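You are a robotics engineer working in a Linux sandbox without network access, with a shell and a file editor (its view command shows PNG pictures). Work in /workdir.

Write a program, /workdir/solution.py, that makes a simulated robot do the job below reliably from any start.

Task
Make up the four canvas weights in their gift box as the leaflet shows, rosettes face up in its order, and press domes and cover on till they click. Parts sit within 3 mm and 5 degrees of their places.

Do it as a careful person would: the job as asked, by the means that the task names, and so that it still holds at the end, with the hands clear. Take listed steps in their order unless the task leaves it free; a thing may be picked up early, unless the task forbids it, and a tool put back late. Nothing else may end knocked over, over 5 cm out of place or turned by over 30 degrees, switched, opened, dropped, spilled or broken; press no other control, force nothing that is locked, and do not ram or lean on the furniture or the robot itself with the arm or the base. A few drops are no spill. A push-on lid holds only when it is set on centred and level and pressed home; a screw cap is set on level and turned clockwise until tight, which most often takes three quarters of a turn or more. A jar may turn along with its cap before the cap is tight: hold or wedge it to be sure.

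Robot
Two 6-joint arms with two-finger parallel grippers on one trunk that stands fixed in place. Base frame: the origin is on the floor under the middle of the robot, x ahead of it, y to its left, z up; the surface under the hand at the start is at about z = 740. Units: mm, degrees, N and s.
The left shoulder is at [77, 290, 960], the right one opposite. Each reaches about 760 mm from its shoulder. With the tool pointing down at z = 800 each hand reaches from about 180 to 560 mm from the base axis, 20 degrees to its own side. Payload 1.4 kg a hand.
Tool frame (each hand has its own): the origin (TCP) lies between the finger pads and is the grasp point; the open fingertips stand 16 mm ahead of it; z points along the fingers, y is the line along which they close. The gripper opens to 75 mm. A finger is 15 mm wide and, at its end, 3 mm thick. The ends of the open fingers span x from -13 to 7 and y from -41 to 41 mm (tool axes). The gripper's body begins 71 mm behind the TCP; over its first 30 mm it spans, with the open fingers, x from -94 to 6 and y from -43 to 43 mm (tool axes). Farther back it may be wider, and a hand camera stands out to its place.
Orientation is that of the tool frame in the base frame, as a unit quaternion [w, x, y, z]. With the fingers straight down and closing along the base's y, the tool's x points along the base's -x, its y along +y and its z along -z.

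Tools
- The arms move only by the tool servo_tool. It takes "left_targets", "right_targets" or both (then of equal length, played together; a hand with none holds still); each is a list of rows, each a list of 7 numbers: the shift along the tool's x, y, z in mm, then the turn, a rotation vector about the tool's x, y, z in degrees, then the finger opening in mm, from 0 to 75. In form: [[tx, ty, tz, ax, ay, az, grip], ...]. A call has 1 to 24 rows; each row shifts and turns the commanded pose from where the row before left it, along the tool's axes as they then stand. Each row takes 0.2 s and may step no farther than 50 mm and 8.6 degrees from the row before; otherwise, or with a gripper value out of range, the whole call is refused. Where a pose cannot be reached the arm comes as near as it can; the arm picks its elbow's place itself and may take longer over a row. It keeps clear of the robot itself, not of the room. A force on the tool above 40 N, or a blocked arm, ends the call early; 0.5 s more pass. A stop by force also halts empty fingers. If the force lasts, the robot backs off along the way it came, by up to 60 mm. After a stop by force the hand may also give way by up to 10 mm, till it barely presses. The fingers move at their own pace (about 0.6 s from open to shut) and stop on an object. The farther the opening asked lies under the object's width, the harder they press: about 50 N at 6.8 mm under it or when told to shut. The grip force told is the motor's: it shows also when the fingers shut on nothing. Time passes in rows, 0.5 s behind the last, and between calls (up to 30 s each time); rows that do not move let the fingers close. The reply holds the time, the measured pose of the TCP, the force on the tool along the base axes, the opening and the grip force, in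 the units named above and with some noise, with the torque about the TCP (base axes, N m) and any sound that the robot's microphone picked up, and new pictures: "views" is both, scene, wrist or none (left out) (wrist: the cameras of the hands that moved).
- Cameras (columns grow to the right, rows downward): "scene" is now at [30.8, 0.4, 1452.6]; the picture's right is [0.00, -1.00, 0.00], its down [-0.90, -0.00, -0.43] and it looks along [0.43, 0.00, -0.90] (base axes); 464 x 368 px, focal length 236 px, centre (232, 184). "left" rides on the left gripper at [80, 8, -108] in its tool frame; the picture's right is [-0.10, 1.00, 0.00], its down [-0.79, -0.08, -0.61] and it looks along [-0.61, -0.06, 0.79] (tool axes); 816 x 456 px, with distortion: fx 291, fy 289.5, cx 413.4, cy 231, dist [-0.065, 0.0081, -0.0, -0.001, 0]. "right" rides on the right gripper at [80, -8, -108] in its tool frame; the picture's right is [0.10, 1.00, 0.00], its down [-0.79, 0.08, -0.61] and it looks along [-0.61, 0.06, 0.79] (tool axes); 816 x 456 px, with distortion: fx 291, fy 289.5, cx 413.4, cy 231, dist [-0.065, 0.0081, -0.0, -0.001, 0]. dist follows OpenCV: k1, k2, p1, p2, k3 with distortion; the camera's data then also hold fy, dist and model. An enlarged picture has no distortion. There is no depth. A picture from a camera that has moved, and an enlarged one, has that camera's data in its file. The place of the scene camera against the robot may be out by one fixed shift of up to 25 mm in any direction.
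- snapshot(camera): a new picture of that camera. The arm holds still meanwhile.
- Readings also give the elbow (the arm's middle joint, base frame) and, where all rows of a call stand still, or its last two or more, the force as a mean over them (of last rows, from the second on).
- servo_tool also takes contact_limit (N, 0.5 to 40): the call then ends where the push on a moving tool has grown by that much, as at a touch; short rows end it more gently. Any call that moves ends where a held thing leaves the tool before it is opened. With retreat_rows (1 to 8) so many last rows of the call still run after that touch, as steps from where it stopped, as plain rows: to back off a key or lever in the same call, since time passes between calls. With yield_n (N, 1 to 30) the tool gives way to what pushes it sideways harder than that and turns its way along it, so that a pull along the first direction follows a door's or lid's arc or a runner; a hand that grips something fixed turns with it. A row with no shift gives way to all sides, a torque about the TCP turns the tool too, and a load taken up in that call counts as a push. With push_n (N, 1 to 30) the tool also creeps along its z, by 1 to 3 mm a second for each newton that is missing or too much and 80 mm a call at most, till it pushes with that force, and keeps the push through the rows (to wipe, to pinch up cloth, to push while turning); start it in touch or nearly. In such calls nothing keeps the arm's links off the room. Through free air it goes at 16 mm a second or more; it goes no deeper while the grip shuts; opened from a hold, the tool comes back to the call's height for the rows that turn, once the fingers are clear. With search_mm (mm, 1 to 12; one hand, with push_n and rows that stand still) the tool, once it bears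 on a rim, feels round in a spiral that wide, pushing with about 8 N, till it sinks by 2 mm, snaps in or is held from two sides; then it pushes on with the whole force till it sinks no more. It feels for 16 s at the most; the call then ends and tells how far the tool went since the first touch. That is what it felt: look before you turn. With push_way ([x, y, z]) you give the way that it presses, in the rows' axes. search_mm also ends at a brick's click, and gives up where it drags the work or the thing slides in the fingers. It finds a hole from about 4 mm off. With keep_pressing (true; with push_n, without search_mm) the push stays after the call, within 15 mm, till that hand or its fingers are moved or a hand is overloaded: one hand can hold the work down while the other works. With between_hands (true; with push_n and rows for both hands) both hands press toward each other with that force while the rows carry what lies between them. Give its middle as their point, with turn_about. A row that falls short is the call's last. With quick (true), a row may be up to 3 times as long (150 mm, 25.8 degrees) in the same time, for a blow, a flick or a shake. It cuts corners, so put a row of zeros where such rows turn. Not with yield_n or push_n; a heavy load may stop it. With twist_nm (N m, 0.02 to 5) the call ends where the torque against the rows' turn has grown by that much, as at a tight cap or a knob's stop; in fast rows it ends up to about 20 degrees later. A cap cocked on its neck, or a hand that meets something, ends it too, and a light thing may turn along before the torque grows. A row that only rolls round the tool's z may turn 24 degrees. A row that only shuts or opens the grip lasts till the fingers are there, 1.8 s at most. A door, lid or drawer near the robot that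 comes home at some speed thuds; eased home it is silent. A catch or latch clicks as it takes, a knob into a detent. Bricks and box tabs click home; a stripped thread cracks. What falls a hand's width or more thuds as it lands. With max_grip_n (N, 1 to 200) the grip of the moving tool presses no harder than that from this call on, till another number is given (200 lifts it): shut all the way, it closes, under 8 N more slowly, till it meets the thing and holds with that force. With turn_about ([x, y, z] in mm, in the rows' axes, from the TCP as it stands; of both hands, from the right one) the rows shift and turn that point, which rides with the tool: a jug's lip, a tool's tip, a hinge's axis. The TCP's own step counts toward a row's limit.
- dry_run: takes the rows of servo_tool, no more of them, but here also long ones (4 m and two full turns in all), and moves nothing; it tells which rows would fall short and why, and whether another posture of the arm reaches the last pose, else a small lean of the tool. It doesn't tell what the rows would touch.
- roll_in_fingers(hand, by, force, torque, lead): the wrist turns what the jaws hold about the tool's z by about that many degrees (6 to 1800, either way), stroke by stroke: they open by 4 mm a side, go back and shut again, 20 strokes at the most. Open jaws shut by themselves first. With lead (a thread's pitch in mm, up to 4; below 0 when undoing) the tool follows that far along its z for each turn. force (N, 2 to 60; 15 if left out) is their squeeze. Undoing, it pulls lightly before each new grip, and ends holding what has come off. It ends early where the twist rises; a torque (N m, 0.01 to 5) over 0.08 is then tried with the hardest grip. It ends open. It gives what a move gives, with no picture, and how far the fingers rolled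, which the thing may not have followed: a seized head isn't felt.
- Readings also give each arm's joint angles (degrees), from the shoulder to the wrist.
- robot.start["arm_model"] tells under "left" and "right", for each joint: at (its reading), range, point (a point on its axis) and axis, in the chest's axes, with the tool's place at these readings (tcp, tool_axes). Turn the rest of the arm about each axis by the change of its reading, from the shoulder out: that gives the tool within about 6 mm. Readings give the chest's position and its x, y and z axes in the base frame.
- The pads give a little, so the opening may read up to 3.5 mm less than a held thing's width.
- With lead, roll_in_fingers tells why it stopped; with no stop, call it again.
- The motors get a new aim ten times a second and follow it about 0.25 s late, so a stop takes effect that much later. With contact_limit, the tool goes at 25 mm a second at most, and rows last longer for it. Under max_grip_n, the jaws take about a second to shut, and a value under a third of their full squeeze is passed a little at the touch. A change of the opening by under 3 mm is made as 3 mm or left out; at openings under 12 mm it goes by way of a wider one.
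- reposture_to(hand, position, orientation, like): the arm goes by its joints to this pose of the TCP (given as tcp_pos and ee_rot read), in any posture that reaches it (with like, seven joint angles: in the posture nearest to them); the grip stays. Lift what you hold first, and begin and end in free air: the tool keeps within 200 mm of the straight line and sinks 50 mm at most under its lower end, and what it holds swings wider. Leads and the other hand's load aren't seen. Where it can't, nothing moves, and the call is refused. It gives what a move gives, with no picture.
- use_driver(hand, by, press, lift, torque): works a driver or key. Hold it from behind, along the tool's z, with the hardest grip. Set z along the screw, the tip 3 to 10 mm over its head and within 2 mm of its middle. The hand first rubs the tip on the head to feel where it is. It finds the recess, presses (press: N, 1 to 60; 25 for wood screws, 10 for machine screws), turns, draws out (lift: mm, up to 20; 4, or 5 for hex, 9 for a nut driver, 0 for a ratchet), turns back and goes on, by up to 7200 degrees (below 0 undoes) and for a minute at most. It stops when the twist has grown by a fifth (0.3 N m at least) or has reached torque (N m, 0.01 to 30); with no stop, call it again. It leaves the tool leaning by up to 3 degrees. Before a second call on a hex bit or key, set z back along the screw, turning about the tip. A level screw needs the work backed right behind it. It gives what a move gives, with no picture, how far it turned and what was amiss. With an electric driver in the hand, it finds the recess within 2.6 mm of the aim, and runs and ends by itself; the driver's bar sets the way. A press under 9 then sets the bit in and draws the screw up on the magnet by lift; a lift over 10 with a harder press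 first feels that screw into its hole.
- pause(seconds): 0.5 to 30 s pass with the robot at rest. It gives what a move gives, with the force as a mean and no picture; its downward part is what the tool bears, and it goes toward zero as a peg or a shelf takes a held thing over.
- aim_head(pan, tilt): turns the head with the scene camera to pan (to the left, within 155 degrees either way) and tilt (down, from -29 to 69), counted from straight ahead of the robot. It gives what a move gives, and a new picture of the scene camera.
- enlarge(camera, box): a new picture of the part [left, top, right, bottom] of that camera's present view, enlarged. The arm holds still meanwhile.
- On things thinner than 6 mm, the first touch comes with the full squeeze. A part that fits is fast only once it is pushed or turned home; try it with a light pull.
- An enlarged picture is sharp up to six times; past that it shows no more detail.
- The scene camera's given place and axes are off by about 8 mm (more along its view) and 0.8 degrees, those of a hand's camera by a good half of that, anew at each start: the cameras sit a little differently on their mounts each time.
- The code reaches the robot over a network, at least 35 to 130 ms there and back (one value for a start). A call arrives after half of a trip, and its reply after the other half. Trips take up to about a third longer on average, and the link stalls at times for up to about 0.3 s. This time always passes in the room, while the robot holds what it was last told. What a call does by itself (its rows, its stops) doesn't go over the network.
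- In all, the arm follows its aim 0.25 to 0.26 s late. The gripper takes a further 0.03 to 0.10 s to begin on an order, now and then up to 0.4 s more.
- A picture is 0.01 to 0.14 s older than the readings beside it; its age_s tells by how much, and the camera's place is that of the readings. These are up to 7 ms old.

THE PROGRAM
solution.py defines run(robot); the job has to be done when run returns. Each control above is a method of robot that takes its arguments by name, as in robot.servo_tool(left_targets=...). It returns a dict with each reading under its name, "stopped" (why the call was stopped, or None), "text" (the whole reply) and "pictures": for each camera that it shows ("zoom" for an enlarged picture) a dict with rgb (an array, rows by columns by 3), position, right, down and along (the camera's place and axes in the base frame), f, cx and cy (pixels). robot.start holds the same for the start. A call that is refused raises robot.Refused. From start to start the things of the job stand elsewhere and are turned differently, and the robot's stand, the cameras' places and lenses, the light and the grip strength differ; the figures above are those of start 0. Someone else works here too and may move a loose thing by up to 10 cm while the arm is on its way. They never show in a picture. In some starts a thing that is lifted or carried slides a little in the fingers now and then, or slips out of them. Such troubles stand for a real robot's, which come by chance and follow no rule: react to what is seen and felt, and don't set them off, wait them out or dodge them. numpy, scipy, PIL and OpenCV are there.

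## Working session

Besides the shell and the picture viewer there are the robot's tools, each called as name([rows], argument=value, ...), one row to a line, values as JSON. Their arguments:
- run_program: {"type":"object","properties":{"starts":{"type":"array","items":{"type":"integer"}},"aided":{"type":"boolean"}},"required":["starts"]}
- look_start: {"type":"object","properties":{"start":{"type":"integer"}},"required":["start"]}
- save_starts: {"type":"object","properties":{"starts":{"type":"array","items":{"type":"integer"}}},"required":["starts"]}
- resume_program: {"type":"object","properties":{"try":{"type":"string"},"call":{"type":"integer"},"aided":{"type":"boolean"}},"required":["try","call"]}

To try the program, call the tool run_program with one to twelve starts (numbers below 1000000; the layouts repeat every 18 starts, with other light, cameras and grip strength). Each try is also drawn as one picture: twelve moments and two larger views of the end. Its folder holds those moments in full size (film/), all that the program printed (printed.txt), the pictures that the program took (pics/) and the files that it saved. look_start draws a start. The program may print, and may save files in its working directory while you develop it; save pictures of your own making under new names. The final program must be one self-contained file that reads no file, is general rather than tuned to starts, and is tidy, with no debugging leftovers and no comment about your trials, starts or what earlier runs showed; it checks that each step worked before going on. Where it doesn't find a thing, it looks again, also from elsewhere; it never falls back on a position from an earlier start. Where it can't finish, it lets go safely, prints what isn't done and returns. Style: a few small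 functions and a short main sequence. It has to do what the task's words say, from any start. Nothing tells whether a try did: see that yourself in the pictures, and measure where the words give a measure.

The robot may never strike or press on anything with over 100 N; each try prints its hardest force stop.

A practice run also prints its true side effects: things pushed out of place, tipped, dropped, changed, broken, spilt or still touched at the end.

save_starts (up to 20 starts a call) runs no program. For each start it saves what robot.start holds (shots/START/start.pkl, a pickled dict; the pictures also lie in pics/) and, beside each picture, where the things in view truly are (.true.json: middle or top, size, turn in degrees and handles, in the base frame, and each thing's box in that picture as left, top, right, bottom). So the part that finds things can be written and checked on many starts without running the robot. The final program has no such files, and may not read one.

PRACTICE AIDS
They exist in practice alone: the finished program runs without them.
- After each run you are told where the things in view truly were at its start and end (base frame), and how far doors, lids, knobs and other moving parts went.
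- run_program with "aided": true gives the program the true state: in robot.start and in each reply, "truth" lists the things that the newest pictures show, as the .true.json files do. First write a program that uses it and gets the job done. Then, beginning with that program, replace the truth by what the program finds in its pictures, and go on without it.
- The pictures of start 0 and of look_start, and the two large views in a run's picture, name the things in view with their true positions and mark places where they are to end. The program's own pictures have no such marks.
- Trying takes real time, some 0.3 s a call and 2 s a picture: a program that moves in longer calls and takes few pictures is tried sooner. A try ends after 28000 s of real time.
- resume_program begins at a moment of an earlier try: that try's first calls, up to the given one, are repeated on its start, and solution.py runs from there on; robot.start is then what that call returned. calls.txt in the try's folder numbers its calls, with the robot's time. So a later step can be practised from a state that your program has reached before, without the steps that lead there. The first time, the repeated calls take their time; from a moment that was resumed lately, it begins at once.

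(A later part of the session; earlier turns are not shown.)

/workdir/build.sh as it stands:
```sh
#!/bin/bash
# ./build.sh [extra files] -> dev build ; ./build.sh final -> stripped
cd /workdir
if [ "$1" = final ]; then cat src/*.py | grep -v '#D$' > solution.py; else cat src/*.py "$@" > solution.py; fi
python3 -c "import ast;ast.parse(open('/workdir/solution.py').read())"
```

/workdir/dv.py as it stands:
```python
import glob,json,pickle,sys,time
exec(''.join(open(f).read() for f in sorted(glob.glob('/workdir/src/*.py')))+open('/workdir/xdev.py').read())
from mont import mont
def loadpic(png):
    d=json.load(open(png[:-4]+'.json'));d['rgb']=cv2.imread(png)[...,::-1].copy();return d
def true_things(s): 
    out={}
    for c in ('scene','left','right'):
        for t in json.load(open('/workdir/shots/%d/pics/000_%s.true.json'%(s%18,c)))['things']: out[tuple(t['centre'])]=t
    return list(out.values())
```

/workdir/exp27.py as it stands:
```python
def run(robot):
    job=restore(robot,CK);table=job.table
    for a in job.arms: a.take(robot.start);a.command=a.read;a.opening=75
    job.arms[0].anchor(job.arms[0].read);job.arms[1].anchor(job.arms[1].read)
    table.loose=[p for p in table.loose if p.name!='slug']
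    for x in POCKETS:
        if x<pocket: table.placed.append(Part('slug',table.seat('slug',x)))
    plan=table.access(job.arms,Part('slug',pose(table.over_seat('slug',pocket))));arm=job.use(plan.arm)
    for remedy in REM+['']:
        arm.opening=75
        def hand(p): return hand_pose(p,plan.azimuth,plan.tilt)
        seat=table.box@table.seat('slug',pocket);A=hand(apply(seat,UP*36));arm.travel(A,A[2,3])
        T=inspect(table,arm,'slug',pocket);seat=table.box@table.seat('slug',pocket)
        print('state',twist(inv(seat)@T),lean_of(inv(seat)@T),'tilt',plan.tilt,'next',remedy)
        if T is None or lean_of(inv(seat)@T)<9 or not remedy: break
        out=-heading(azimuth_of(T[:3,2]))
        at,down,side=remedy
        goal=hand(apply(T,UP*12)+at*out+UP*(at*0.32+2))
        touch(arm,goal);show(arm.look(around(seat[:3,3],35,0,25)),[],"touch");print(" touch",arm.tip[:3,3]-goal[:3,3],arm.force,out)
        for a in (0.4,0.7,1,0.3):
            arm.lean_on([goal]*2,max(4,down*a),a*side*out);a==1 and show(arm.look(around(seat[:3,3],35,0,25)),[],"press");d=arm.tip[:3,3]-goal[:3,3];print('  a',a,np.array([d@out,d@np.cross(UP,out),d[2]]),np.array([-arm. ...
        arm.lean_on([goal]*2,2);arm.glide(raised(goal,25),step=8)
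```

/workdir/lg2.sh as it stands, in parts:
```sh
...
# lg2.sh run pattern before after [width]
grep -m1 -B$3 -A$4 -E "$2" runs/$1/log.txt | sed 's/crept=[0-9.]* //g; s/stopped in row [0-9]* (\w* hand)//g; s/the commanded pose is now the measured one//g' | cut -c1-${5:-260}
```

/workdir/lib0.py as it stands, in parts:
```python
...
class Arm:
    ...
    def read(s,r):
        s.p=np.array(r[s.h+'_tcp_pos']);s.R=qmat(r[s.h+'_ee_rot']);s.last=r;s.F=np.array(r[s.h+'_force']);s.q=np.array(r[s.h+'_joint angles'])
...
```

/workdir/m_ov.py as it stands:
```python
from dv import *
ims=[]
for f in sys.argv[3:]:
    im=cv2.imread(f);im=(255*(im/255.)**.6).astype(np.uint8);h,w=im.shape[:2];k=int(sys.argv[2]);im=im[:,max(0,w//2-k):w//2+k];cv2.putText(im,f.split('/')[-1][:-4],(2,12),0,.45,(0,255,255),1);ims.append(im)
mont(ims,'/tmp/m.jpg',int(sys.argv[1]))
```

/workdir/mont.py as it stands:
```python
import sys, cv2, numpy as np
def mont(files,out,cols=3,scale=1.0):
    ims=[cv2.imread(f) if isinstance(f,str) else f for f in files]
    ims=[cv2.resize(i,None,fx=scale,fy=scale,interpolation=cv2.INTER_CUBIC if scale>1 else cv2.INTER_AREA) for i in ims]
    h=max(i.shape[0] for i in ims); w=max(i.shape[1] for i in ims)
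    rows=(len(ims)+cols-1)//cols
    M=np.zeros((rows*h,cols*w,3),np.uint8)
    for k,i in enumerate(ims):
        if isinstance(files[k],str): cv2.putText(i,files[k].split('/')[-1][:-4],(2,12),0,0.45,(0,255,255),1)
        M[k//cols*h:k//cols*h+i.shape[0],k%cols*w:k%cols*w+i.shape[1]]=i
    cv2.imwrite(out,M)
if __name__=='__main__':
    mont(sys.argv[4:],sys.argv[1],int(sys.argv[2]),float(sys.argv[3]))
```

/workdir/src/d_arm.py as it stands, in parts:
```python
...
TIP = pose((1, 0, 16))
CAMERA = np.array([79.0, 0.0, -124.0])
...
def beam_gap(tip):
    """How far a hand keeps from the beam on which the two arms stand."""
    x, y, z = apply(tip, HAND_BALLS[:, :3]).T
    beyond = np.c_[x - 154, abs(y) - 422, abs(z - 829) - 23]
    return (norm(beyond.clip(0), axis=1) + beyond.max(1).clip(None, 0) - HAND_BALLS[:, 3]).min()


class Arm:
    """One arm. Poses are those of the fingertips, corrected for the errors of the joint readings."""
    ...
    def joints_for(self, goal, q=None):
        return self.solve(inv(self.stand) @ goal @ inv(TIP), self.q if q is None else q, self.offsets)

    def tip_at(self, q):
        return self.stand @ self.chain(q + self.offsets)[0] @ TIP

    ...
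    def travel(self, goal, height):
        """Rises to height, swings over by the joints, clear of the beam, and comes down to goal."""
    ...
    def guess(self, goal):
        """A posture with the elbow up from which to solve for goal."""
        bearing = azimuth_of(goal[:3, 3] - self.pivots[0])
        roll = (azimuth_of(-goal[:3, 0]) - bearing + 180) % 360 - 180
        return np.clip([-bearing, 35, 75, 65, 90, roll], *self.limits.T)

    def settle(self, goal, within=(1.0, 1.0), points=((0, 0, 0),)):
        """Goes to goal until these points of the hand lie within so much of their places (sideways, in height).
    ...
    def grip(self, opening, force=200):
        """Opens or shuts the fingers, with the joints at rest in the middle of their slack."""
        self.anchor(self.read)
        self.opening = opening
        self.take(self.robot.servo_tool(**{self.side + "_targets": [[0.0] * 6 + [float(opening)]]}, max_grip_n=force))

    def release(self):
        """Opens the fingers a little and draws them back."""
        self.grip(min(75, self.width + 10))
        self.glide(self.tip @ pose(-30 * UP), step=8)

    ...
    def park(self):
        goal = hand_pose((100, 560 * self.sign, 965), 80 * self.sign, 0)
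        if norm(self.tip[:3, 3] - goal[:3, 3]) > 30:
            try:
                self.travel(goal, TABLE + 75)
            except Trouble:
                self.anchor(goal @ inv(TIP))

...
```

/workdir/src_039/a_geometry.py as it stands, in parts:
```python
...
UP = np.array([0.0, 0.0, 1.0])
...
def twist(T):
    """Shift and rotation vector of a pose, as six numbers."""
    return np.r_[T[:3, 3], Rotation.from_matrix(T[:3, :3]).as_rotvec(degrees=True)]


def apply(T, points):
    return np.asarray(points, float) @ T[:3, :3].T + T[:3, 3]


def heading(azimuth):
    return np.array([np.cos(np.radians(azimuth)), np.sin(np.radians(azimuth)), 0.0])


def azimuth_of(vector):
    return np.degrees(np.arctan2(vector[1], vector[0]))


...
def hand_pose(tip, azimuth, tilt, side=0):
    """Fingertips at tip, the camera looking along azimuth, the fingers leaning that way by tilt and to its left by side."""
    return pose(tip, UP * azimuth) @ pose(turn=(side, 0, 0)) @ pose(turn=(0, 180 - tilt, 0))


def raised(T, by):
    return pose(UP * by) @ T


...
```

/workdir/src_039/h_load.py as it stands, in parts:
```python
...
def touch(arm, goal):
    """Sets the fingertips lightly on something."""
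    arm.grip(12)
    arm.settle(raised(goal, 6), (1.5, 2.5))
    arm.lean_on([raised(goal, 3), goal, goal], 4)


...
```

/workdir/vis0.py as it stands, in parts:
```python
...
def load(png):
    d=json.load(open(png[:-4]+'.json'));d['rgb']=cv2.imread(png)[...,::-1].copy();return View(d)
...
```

resume_program(try="043_start62", call=420)

```text
start 62: the program ran to its end; ended at 597 s after 76 calls; force stops 0; side effects: none; picture: runs/045_start62/film.png
truly, at the start (base frame, mm): gift box base middle [455.0, 127.0, 748.0], turned -95.0 degrees; weight shell middle [448.0, 381.0, 750.0], turned 97.0 degrees; steel slug middle [282.0, 180.0, 746.0], turned -29.0 degrees; rosette disc middle [531.0, -141.0, 757.0], turned -90.0 degrees; weight shell middle [351.0, 225.0, 750.0], turned 59.0 degrees; steel slug middle [324.0, 300.0, 746.0], turned 95.0 degrees; rosette disc middle [461.0, -71.0, 757.0], turned -90.0 degrees; weight shell middle [392.0, 307.0, 750.0], turned -80.0 degrees; steel slug middle [608.0, 425.0, 746.0], turned 82.0 degrees; rosette disc middle [531.0, -71.0, 757.0], turned -90.0 degrees; weight shell middle [319.0, 390.0, 750.0], turned 63.0 degrees; steel slug middle [480.0, 299.0, 746.0], turned 103.0 degrees; rosette disc middle [461.0, -141.0, 757.0], turned -90.0 degrees; gold-rimmed dome middle [363.0, -28.0, 749.0], turned -15.0 degrees; gold-rimmed dome middle [456.0, -239.0, 749.0], turned 61.0 degrees; gold-rimmed dome middle [324.0, -213.0, 749.0], turned -44.0 degrees
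truly, at the end (base frame, mm): gift box base middle [454.0, 127.0, 748.0], turned -94.0 degrees; weight shell middle [456.0, 155.0, 760.0], turned 124.0 degrees; steel slug middle [447.0, 43.0, 760.0], turned -122.0 degrees; rosette disc middle [531.0, -141.0, 757.0], turned -90.0 degrees; weight shell middle [447.0, 43.0, 760.0], turned 86.0 degrees; steel slug middle [457.0, 154.0, 760.0], turned 15.0 degrees; rosette disc middle [461.0, -71.0, 757.0], turned -90.0 degrees; weight shell middle [452.0, 99.0, 760.0], turned 152.0 degrees; steel slug middle [460.0, 210.0, 765.0], turned 10.0 degrees; rosette disc middle [531.0, -71.0, 757.0], turned -90.0 degrees; weight shell middle [460.0, 210.0, 760.0], turned 73.0 degrees; steel slug middle [452.0, 98.0, 760.0], turned 151.0 degrees; rosette disc middle [461.0, -141.0, 757.0], turned -90.0 degrees; gold-rimmed dome middle [363.0, -28.0, 749.0], turned -15.0 degrees; gold-rimmed dome middle [456.0, -239.0, 749.0], turned 61.0 degrees; gold-rimmed dome middle [324.0, -213.0, 749.0], turned -44.0 degrees
state [  1.9   0.3   5.2   3.  -18.9   0.2] 19.14694748242119 tilt 0 next (5, 5, 5)
 touch [-3.6  0.3 -0.2] [-0.4  0.2  6.4] [-0.1  1.  -0. ]
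  a 0.4 [ 3.3  2.7 -0.7] [0.8 6.3]
  a 0.7 [10.   2.9 -3.3] [2.  3.9]
  a 1 [10.7  3.9 -3.2] [3.6 6.6]
  a 0.3 [ 8.5  2.8 -3.9] [-0.1  6. ]
state [ 0.7  1.7  5.4 14.1 -9.8 -1. ] 17.194117507292958 tilt 0 next (5, 12, 4)
 touch [-3.3  2.4 -1.4] [0.2 0.2 4. ] [-0.8  0.6 -0. ]
  a 0.4 [ 7.9 -0.3 -4. ] [2.5 5.7]
  a 0.7 [ 8.8  0.2 -5.2] [1.5 9.1]
  a 1 [ 9.8  1.3 -5.6] [ 3.  13.5]
  a 0.3 [ 7.6 -0.3 -4.3] [0.6 6.3]
state [  0.9   2.    5.4  13.9 -10.6  -0.9] 17.490768477610704 tilt 0 next (0, 5, -5)
 touch [-2.5  1.2 -0.1] [2.6 0.7 8.3] [-0.7  0.7 -0. ]
  a 0.4 [ 0.3  2.4 -0.4] [-0.9  6.3]
  a 0.7 [-13.7   0.9  -1.8] [-2.   1.2]
  a 1 [-21.2   1.2  -5.1] [-1.7  0.2]
  a 0.3 [-18.5  -0.2  -5.9] [1.5 1.2]
state [  0.8   1.9   5.4  13.7 -10.7  -0.9] 17.369312996585524 tilt 0 next (5, 20, 0)
 touch [-4.2  2.2 -3.5] [0.8 0.3 6.4] [-0.7  0.7 -0. ]
  a 0.4 [ 4.2  0.9 -4.8] [ 1.8 10.2]
  a 0.7 [ 5.   0.9 -6.4] [-1.3 15.3]
  a 1 [ 5.9  1.1 -7.3] [ 0.3 20.8]
  a 0.3 [ 4.3  0.8 -4.5] [0.9 8.2]
state [ 0.5  1.8  5.4 14.3 -9.8 -1. ] 17.338793250815545 tilt 0 next
```

```bash
cd /workdir && ls runs/045_start62/*.jpg | tr '\n' ' '; python3 m_ov.py 4 240 $(ls runs/045_start62/v*.jpg | head -12)
```

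```text
runs/045_start62/v001_res.jpg runs/045_start62/v002_touch.jpg runs/045_start62/v003_press.jpg runs/045_start62/v004_res.jpg runs/045_start62/v005_touch.jpg runs/045_start62/v006_press.jpg runs/045_start62/v007_res.jpg runs/045_start62/v008_touch.jpg runs/045_start62/v009_press.jpg runs/045_start62/v010_res.jpg runs/045_start62/v011_touch.jpg runs/045_start62/v012_press.jpg runs/045_start62/v013_res.jpg 
```

View /tmp/m.jpg

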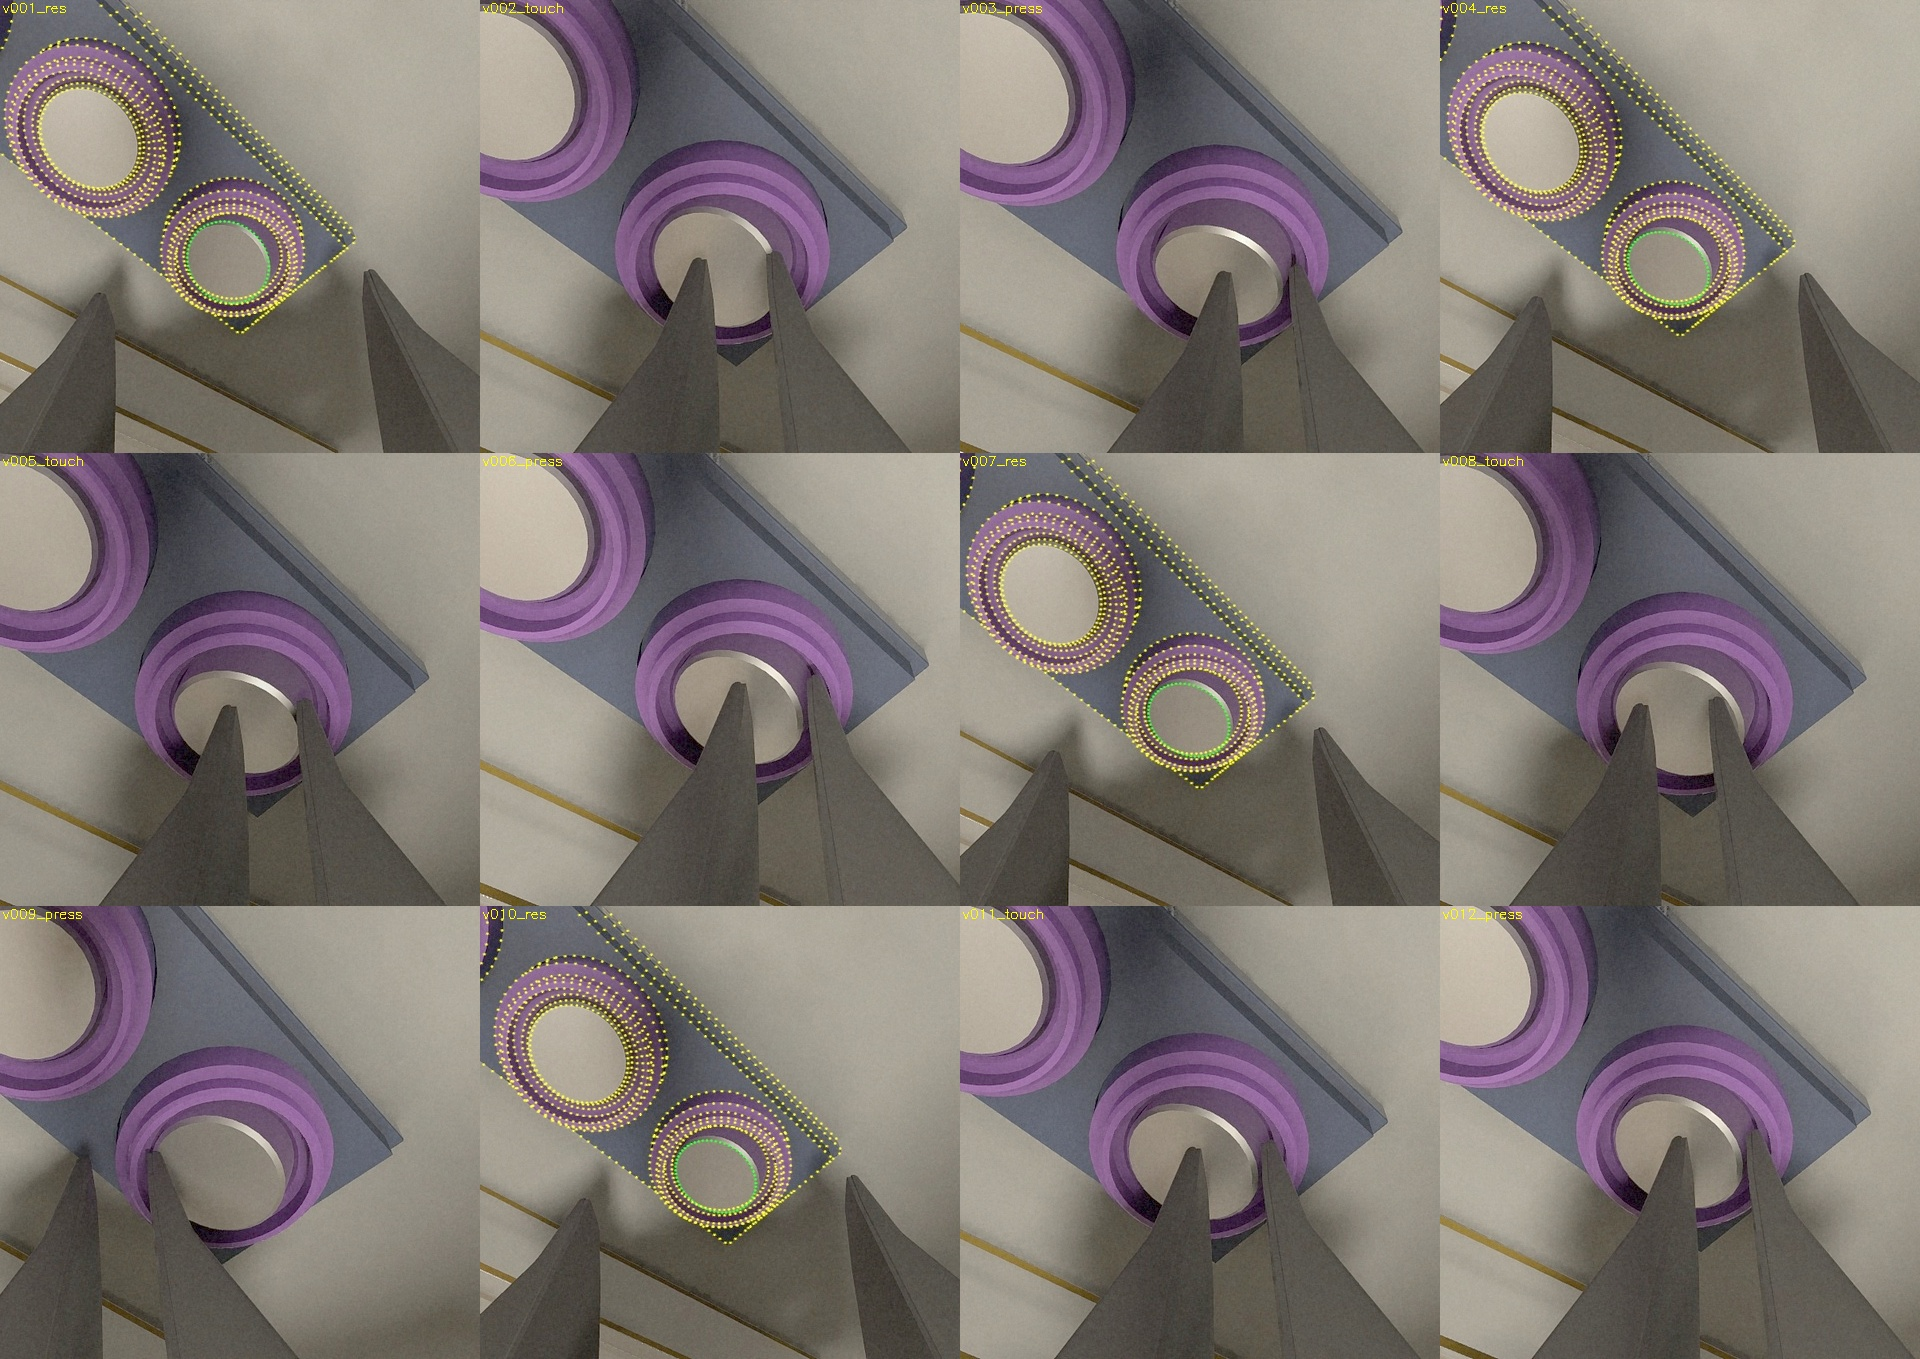

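```bash
cd /workdir && python3 - <<'EOF'
s=open('exp27.py').read()
s=s.replace("goal=hand(apply(T,UP*12)+at*out+UP*(at*0.32+2))","goal=hand(apply(T,UP*12)+at*out+UP*((at+4)*0.32))")
s=s.replace("touch(arm,goal);","arm.grip(0,10);arm.settle(raised(goal,5),(1.5,2));arm.settle(raised(goal,0.5),(0.8,1));")
open('exp27.py','w').write(s)
EOF
cat > x_cfg.py <<EOF
CK='$(ls /workdir/runs/043_start62/ck*shells.pkl)';pocket=84;REM=[(7,12,0),(7,26,0),(7,20,4),(7,20,-4)]
EOF
./build.sh xdev.py x_cfg.py exp27.py
```

```text
(no output)
```

resume_program(try="043_start62", call=420)

```text
start 62: the program crashed; ended at 568 s after 36 calls; force stops 1, the hardest at 53 N; side effects: weight slug is still touched; picture: runs/046_start62/film.png
truly, at the start (base frame, mm): gift box base middle [455.0, 127.0, 748.0], turned -95.0 degrees; weight shell middle [448.0, 381.0, 750.0], turned 97.0 degrees; steel slug middle [282.0, 180.0, 746.0], turned -29.0 degrees; rosette disc middle [531.0, -141.0, 757.0], turned -90.0 degrees; weight shell middle [351.0, 225.0, 750.0], turned 59.0 degrees; steel slug middle [324.0, 300.0, 746.0], turned 95.0 degrees; rosette disc middle [461.0, -71.0, 757.0], turned -90.0 degrees; weight shell middle [392.0, 307.0, 750.0], turned -80.0 degrees; steel slug middle [608.0, 425.0, 746.0], turned 82.0 degrees; rosette disc middle [531.0, -71.0, 757.0], turned -90.0 degrees; weight shell middle [319.0, 390.0, 750.0], turned 63.0 degrees; steel slug middle [480.0, 299.0, 746.0], turned 103.0 degrees; rosette disc middle [461.0, -141.0, 757.0], turned -90.0 degrees; gold-rimmed dome middle [363.0, -28.0, 749.0], turned -15.0 degrees; gold-rimmed dome middle [456.0, -239.0, 749.0], turned 61.0 degrees; gold-rimmed dome middle [324.0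, -213.0, 749.0], turned -44.0 degrees
truly, at the end (base frame, mm): gift box base middle [455.0, 126.0, 748.0], turned -95.0 degrees; weight shell middle [457.0, 154.0, 760.0], turned 124.0 degrees; steel slug middle [447.0, 42.0, 760.0], turned -122.0 degrees; rosette disc middle [531.0, -141.0, 757.0], turned -90.0 degrees; weight shell middle [448.0, 43.0, 760.0], turned 85.0 degrees; steel slug middle [458.0, 154.0, 760.0], turned 15.0 degrees; rosette disc middle [461.0, -71.0, 757.0], turned -90.0 degrees; weight shell middle [452.0, 98.0, 760.0], turned 151.0 degrees; steel slug middle [461.0, 210.0, 760.0], turned 10.0 degrees; rosette disc middle [531.0, -71.0, 757.0], turned -90.0 degrees; weight shell middle [461.0, 210.0, 760.0], turned 75.0 degrees; steel slug middle [453.0, 98.0, 760.0], turned 150.0 degrees; rosette disc middle [461.0, -141.0, 757.0], turned -90.0 degrees; gold-rimmed dome middle [363.0, -28.0, 749.0], turned -15.0 degrees; gold-rimmed dome middle [456.0, -239.0, 749.0], turned 61.0 degrees; gold-rimmed dome middle [324.0, -213.0, 749.0], turned -44.0 degrees
state [  1.9   0.3   5.2   2.9 -18.9   0.2] 19.101423388856155 tilt 0 next (7, 12, 0)
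 touch [-0.4 -0.2  0.6] [ 1.  -1.2  0.8] [-0.1  1.  -0. ]
  a 0.4 [-0.4  0.7 -1.6] [0.2 5.7]
  a 0.7 [ 0.3  1.1 -2.5] [0.  9.9]
  a 1 [ 0.2  1.7 -3.9] [-0.3 13. ]
  a 0.3 [-0.5  0.6 -2.6] [1.1 6.4]
state [ 0.6  1.8  5.4 13.6 -9.7 -0.7] 16.72313058718037 tilt 0 next (7, 26, 0)
 touch [-0.3  0.4 -0.2] [ 2.2 -0.9  0.8] [-0.8  0.6 -0. ]
  a 0.4 [ 0.5  1.7 -3.7] [-1.7 11.3]
  a 0.7 [ 1.5  0.8 -5.4] [ 0.5 19.8]
Traceback (most recent call last):
  File "solution.py", line 1693, in run
    arm.lean_on([goal]*2,max(4,down*a),a*side*out);a==1 and show(arm.look(around(seat[:3,3],35,0,25)),[],"press");d=arm.tip[:3,3]-goal[:3,3];print('  a',a,np.array([d@out,d@np.cross(UP,out),d[2]]),np.array([-arm.force@out,arm.force[2]]))
    ~~~~~~~~~~~^^^^^^^^^^^^^^^^^^^^^^^^^^^^^^^^^^^
  File "solution.py", line 540, in lean_on
    self.play(postures)
    ~~~~~~~~~^^^^^^^^^^
  File "solution.py", line 458, in play
    raise Trouble(f"the {self.side} arm stopped: {reason}")
<run_path>.Trouble: the left arm stopped: stopped in row 2 (left hand): the force on the tool passed its limit at 53 N (the readings are from after the stop); the commanded pose is now the measured one
```

```bash
cd /workdir
grep -E "^(6[7-9]|7[0-3])\|" runs/043_start54/log.txt | sed 's/crept=[0-9.]* //g' | cut -c1-200; echo; grep -E "^(7[6-9]|8[0-3])\|" runs/043_start67/log.txt | sed 's/crept=[0-9.]* //g' | cut -c1-200
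cat > exp28.py <<'EOF'
def run(robot):
    robot.start['pictures'].update(left=None,right=None);a=Arm(robot,'left');Arm(robot,'right').park();a.travel(hand_pose((380,250,860),-10,0),860)
    rng=np.random.default_rng(2);out=[]
    while len(out)<400:
        roll=rng.uniform(-110,110)*rng.choice([0.4,1]);tilt=rng.choice([0,10,-12,-24,-24,-32,-32]);z=rng.choice([745,765,800,820])
        end=np.array([rng.uniform(100,180),rng.uniform(160,440),z]);d=heading(rng.uniform(-30,30))
        P=[];Q=[];q=None
        for s in np.arange(19,-1,-1)*9:
            p=end+d*s;T=hand_pose(p,azimuth_of(p-a.pivots[0])+roll,tilt)
            q,miss=a.joints_for(T,a.guess(T))
            room=min((q-a.limits[:,0]).min(),(a.limits[:,1]-q).min())
            if miss>0.3 or room<3 or q[2]<22:
                if P: break
                continue
            P.append(T);Q.append(q)
        if len(P)<6: continue
        way=[a.tip_at(q) for q in np.linspace(a.q,Q[0],5)[1:-1]]
        rows=[];c=a.command
        for T in way+P:
            T=T@inv(TIP);rows.append([*map(float,twist(inv(c)@T)),66.]);c=T
        try: r=robot.dry_run(left_targets=rows)
        except robot.Refused as e: print(e);continue
        out.append((P,Q,r.get('left hand would fall short')))
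    pickle.dump(out,open('dry.pkl','wb'))
EOF
./build.sh xdev.py exp28.py
```

```text
67| loc=[1.7 -1.6 -0.6] z=13.37 sup=0.96 looks=1.00 loc=[-1.0 1.6 0.5] z=13.83 sup=0.99 looks=1.00 miss=[-0.2 -1.7 0.6] w=35.40
67| held=[0.6 -0.0 -1.0 -1.4] sup=0.96 held=[-1.2 0.0 1.9 2.0] sup=0.94 box=0.67 moved=[-1.6 0.2 -0.2] shell=[-0.2 0.2] s=0.77 miss=[-1.1 1.0 15.9]
68| held=[0.1 -0.1 -0.1 -0.2] sup=0.97 box=0.79 moved=[1.4 -0.3 0.7] shell=[-0.2 0.2] s=0.77 miss=[-0.3 0.1 -0.3]
69| box=0.67 moved=[-1.4 1.4 -0.9] RES [-1.0 0.7 3.0 0.1 -2.4] 1.00 1.00
70| rub [2.5 3.3 0.0] [-3.6 -3.1 -3.2] [-1.2 -1.6 3.6]
70| box=0.69 moved=[0.4 0.1 0.7] RES [-0.8 0.5 2.8 -0.3 -3.2] 1.00 0.99
71| rub [2.4 3.1 0.0] [-3.5 -2.0 -3.8] [-2.5 -1.6 4.7]
71| box=0.70 moved=[-0.6 0.1 -0.0] RES [-0.8 0.5 2.7 -0.4 -2.7] 1.00 1.00
72| == green -28 left 0.24 0 -59

76| BLOCKED held=[-0.0 0.0 0.1 0.0] sup=0.94 box=0.75 moved=[0.5 -1.0 1.4] shell=[0.2 -0.2] s=0.75 miss=[-3.7 -1.8 3.2]
77| held=[-0.1 0.0 0.1 0.0] sup=0.95 box=0.79 moved=[0.1 0.2 -0.7] shell=[0.2 -0.2] s=0.81 miss=[0.1 -0.2 0.8]
78| box=0.77 moved=[0.1 -0.7 -0.8] RES [1.0 -0.6 2.5 0.4 1.4] 1.00 1.00
79| rub [2.1 3.6 0.0] [-5.3 -1.8 -2.8] [-1.6 -2.2 5.3]
79| box=0.78 moved=[-0.1 1.3 1.2] RES [1.0 -0.6 2.4 0.5 1.3] 1.00 1.00
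80| rub [2.0 3.7 0.0] [-6.2 -3.3 -3.5] [-0.8 -1.6 5.0]
80| box=0.78 moved=[-0.1 -0.4 -0.2] RES [0.6 0.0 0.8 2.5 0.4] 0.84 1.00
81| == blue 84 right 2.29 -12 -8
```

resume_program(try="039_start49", call=1)

```text
start 49: the program ran to its end; ended at 52 s after 404 calls; force stops 0; side effects: none; picture: runs/047_start49/film.png
truly, at the start (base frame, mm): gift box base middle [340.0, -67.0, 748.0], turned -88.0 degrees; weight shell middle [211.0, 152.0, 750.0], turned -82.0 degrees; steel slug middle [341.0, 183.0, 746.0], turned 94.0 degrees; rosette disc middle [377.0, -317.0, 757.0], turned -75.0 degrees; weight shell middle [363.0, 106.0, 750.0], turned 97.0 degrees; steel slug middle [531.0, 96.0, 746.0], turned -117.0 degrees; rosette disc middle [292.0, -267.0, 757.0], turned -75.0 degrees; weight shell middle [288.0, 104.0, 750.0], turned -18.0 degrees; steel slug middle [449.0, 217.0, 746.0], turned 141.0 degrees; rosette disc middle [359.0, -249.0, 757.0], turned -75.0 degrees; weight shell middle [248.0, 6.0, 750.0], turned 146.0 degrees; steel slug middle [435.0, 100.0, 746.0], turned 50.0 degrees; rosette disc middle [310.0, -335.0, 757.0], turned -75.0 degrees; gold-rimmed dome middle [246.0, -86.0, 749.0], turned 156.0 degrees; gold-rimmed dome middle [523.0, -277.0, 749.0], turned 71.0 degrees; gold-rimmed dome middle [204.0, -270.0, 749.0], turned -125.0 degrees
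truly, at the end (base frame, mm): gift box base middle [340.0, -67.0, 748.0], turned -88.0 degrees; weight shell middle [211.0, 152.0, 750.0], turned -82.0 degrees; steel slug middle [341.0, 183.0, 746.0], turned 94.0 degrees; rosette disc middle [377.0, -317.0, 757.0], turned -75.0 degrees; weight shell middle [363.0, 106.0, 750.0], turned 97.0 degrees; steel slug middle [531.0, 96.0, 746.0], turned -117.0 degrees; rosette disc middle [292.0, -267.0, 757.0], turned -75.0 degrees; weight shell middle [288.0, 104.0, 750.0], turned -18.0 degrees; steel slug middle [449.0, 217.0, 746.0], turned 141.0 degrees; rosette disc middle [359.0, -249.0, 757.0], turned -75.0 degrees; weight shell middle [248.0, 6.0, 750.0], turned 146.0 degrees; steel slug middle [435.0, 100.0, 746.0], turned 50.0 degrees; rosette disc middle [310.0, -335.0, 757.0], turned -75.0 degrees; gold-rimmed dome middle [246.0, -86.0, 749.0], turned 156.0 degrees; gold-rimmed dome middle [523.0, -277.0, 749.0], turned 71.0 degrees; gold-rimmed dome middle [204.0, -270.0, 749.0], turned -125.0 degrees
```

```bash
cd /workdir && grep -E "^(7[2-8])\|" runs/043_start54/log.txt | sed 's/crept=[0-9.]* //g' | cut -c1-200; cat > m_dry5.py <<'EOF'
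from dv import *
import re
a=Arm.__new__(Arm);a.__dict__.update(pickle.load(open('runs/042_start49/arm.pkl','rb')))
B=[];F=[]
for f in ('042','047'):
  for P,Q,msg in pickle.load(open('runs/%s_start49/dry.pkl'%f,'rb')):
    fails=[int(x) for x in re.findall(r'\d+',msg.split('(')[0])] if msg else []
    for k,(T,q) in enumerate(zip(P,Q)):
        r=(beam_gap(T),norm(apply(T,CAMERA)[:2]-a.pivots[0,:2]),apply(T,CAMERA)[2],q[2],norm(T[:2,3]-a.pivots[0,:2]),np.degrees(np.arcsin(-T[2,0])),q[5],T[2,3])
        if k+4 in fails: B.append(r);break
        F.append(r)
B=np.array(B);F=np.array(F)
print('first failures with gap>6 (gap, cam radius, cam z, elbow, tip radius, tilt, roll, z)');print(B[B[:,0]>6][np.argsort(B[B[:,0]>6][:,1])])
G=F[F[:,0]>6];print('free, smallest cam radius');print(G[np.argsort(G[:,1])[:8]])
EOF
python3 m_dry5.py; python3 m_ov.py 4 240 runs/043_start54/v07{0,1,2}_res.jpg runs/043_start54/v069*.jpg runs/043_start67/v0{78,79,80,81}*.jpg
```

```text
72| == green -28 left 0.24 0 -59
74| loc=[1.2 1.1 -0.0] z=29.12 sup=0.79 looks=1.00 loc=[0.0 0.4 -0.2] z=28.87 sup=0.85 looks=1.00 miss=[-0.0 0.3 0.1] w=35.20
74| held=[2.9 -0.1 -2.4 -0.4] sup=0.89 held=[0.2 -0.0 -0.4 -0.1] sup=0.93 box=0.61 moved=[2.0 -0.6 -0.5] shell=[-0.6 0.0] s=0.47 miss=[-1.7 1.2 16.4]
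75| held=[-0.1 -0.0 0.2 -0.2] sup=0.83 box=0.62 moved=[-0.8 0.1 0.5] shell=[-0.5 0.2] s=0.40 miss=[1.2 0.7 -0.4]
76| held=[-0.1 0.0 0.2 0.2] sup=0.90 box=0.63 moved=[0.1 0.1 0.1] shell=[-0.4 -0.2] s=0.47 miss=[-0.3 0.8 -0.1]
77| box=0.62 moved=[-0.1 0.0 -0.1] RES [0.9 0.7 1.9 0.2 0.6] 1.00 1.00
78| == yellow 28 right 0.83 0 24
first failures with gap>6 (gap, cam radius, cam z, elbow, tip radius, tilt, roll, z)
[[ 20.5  55.9 889.5 161.6 171.6  20.    4.6 800. ]
 [ 26.3  63.1 908.4 155.1 159.   10.   -8.6 800. ]
 [ 26.   67.2 908.4 153.8 165.8  10.   -4.1 800. ]
 [  6.4  67.7 902.7 147.8 119.2 -12.    0.9 765. ]
 [  9.6  68.4 892.4 161.5 195.9  28.    3.  820. ]
 [ 19.3  68.7 944.  148.1 139.8   0.  -13.3 820. ]
 [ 27.2  73.  928.4 150.6 167.7  10.  -10.4 820. ]
 [ 10.1  74.2 957.7 142.8 122.6 -12.   -9.  820. ]
 [ 15.4  75.4 957.7 141.6 126.4 -12.   -3.8 820. ]
 [ 18.5  76.6 957.7 141.2 127.8 -12.    2.7 820. ]
 [ 10.7  77.2 957.7 141.  128.7 -12.    0.5 820. ]
 [ 11.3  77.4 944.  144.5 156.2   0.   -1.9 820. ]
 [ 20.6  78.6 937.7 142.8 129.6 -12.   -3.5 800. ]
 [ 24.5  78.9 924.  146.8 157.3   0.    3.8 800. ]
 [  9.1  79.5 924.  146.5 158.5   0.   -0.7 800. ]
 [ 12.6  79.6 937.7 143.9 127.3 -12.   10.2 800. ]
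 [  9.3  80.  957.7 141.3 129.1 -12.    8.3 820. ]
 [  6.1  81.9 937.7 145.  125.3 -12.   15.1 800. ]
 [ 22.1  82.6 928.4 147.9 181.9  10.   -1.  820. ]
 [ 21.7  83.5 957.7 139.7 134.8 -12.    2.4 820. ]
 [ 36.7  83.6 944.  143.2 162.6   0.   -0.4 820. ]
 [ 24.2  83.7 944.  143.2 162.7   0.    0.7 820. ]
 [  8.   88.9 965.4 137.5 109.3 -24.   -8.1 820. ]
 [ 12.   88.9 924.  147.3 157.    0.   17.2 800. ]
 [ 32.3  89.3 944.  143.7 161.6   0.   13.5 820. ]
 [  6.8 103.7 947.  133.8 104.9 -32.   -6.5 800. ]
 [  6.  106.4 965.4 134.1 125.9 -24.  -11.5 820. ]
 [  8.9 107.4 965.4 131.9 129.1 -24.   -1.2 820. ]
 [ 15.9 113.9 967.  130.  115.2 -32.    4.8 820. ]
 [  8.6 114.1 967.  130.6 115.3 -32.   -7.9 820. ]
 [ 12.8 114.2 967.  131.6 115.3 -32.  -10.9 820. ]
 [ 12.2 115.5 947.  131.7 116.7 -32.   -9.9 800. ]
 [ 14.4 115.8 947.  131.9 116.9 -32.  -10.5 800. ]
 [ 13.7 118.  967.  131.2 119.1 -32.  -12.5 820. ]
 [  6.5 118.6 947.  132.4 119.7 -32.  -13.8 800. ]
 [ 14.1 119.2 947.  129.6 120.5 -32.    5.6 800. ]
 [ 15.5 120.6 967.  129.6 121.8 -32.  -10.2 820. ]
 [ 12.  121.4 967.  127.6 122.7 -32.   -0.  820. ]
 [  7.4 124.3 947.  131.  125.3 -32.  -14.1 800. ]
 [ 14.9 127.1 947.  128.5 128.3 -32.   -9.5 800. ]
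 [  6.2 127.2 965.4 136.  139.7 -24.  -26.1 820. ]
 [ 11.  127.5 967.  128.9 128.6 -32.  -13.2 820. ]
 [  9.  129.  945.4 129.2 149.2 -24.   10.4 800. ]
 [  7.8 129.2 967.  127.4 130.3 -32.   10.5 820. ]
 [ 10.3 129.3 967.  132.  130.2 -32.  -20.1 820. ]
 [ 13.6 130.6 967.  125.4 131.9 -32.    3.3 820. ]
 [ 10.9 133.6 965.4 125.3 155.3 -24.   -2.8 820. ]
 [  6.1 138.9 945.4 127.3 158.5 -24.   12.8 800. ]
 [  7.8 142.7 967.  134.6 143.2 -32.  -29.4 820. ]
 [ 10.1 146.6 947.  123.7 147.8 -32.   11.  800. ]
 [  6.3 147.6 947.  121.7 148.9 -32.    4.1 800. ]
 [ 10.2 156.1 965.4 135.5 163.5 -24.  -37.1 820. ]
 [ 10.  157.1 965.4 131.3 168.  -24.  -31.6 820. ]
 [  7.8 157.5 967.  118.7 158.7 -32.    7.  820. ]
 [  9.2 158.6 947.  134.1 159.  -32.  -33.6 800. ]
 [ 11.  160.2 967.  117.4 161.5 -32.    3.4 820. ]
 [ 11.1 161.6 967.  117.  162.8 -32.    3.5 820. ]
 [ 10.3 164.6 967.  116.7 165.9 -32.    6.9 820. ]
 [ 18.3 170.6 947.  115.4 171.8 -32.    4.7 800. ]
 [ 18.1 173.8 947.  120.  174.8 -32.   19.7 800. ]
 [  8.1 196.2 967.  113.1 197.2 -32.   20.6 820. ]
 [  6.7 210.3 892.  129.6 210.5 -32.  -46.6 745. ]
 [  6.2 292.  965.4 115.4 292.8 -24.   62.9 820. ]
 [  8.1 334.2 965.4  92.  340.7 -24.   52.3 820. ]]
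free, smallest cam radius
[[  7.6  64.9 889.  153.2 143.5   0.    2.8 765. ]
 [ 20.5  66.3 889.5 159.7 182.   20.    4.5 800. ]
 [ 33.4  70.6 908.4 153.6 166.6  10.   -8.6 800. ]
 [  6.1  72.7 909.5 157.  177.2  20.  -17.  820. ]
 [ 17.4  72.7 889.  151.4 151.4   0.    2.8 765. ]
 [  8.4  73.4 889.  154.6 139.7   0.   17.2 765. ]
 [ 22.2  74.4 892.4 161.4 193.2  28.  -15.2 820. ]
 [ 15.2  74.5 889.  152.3 148.4   0.   11.1 765. ]]
```

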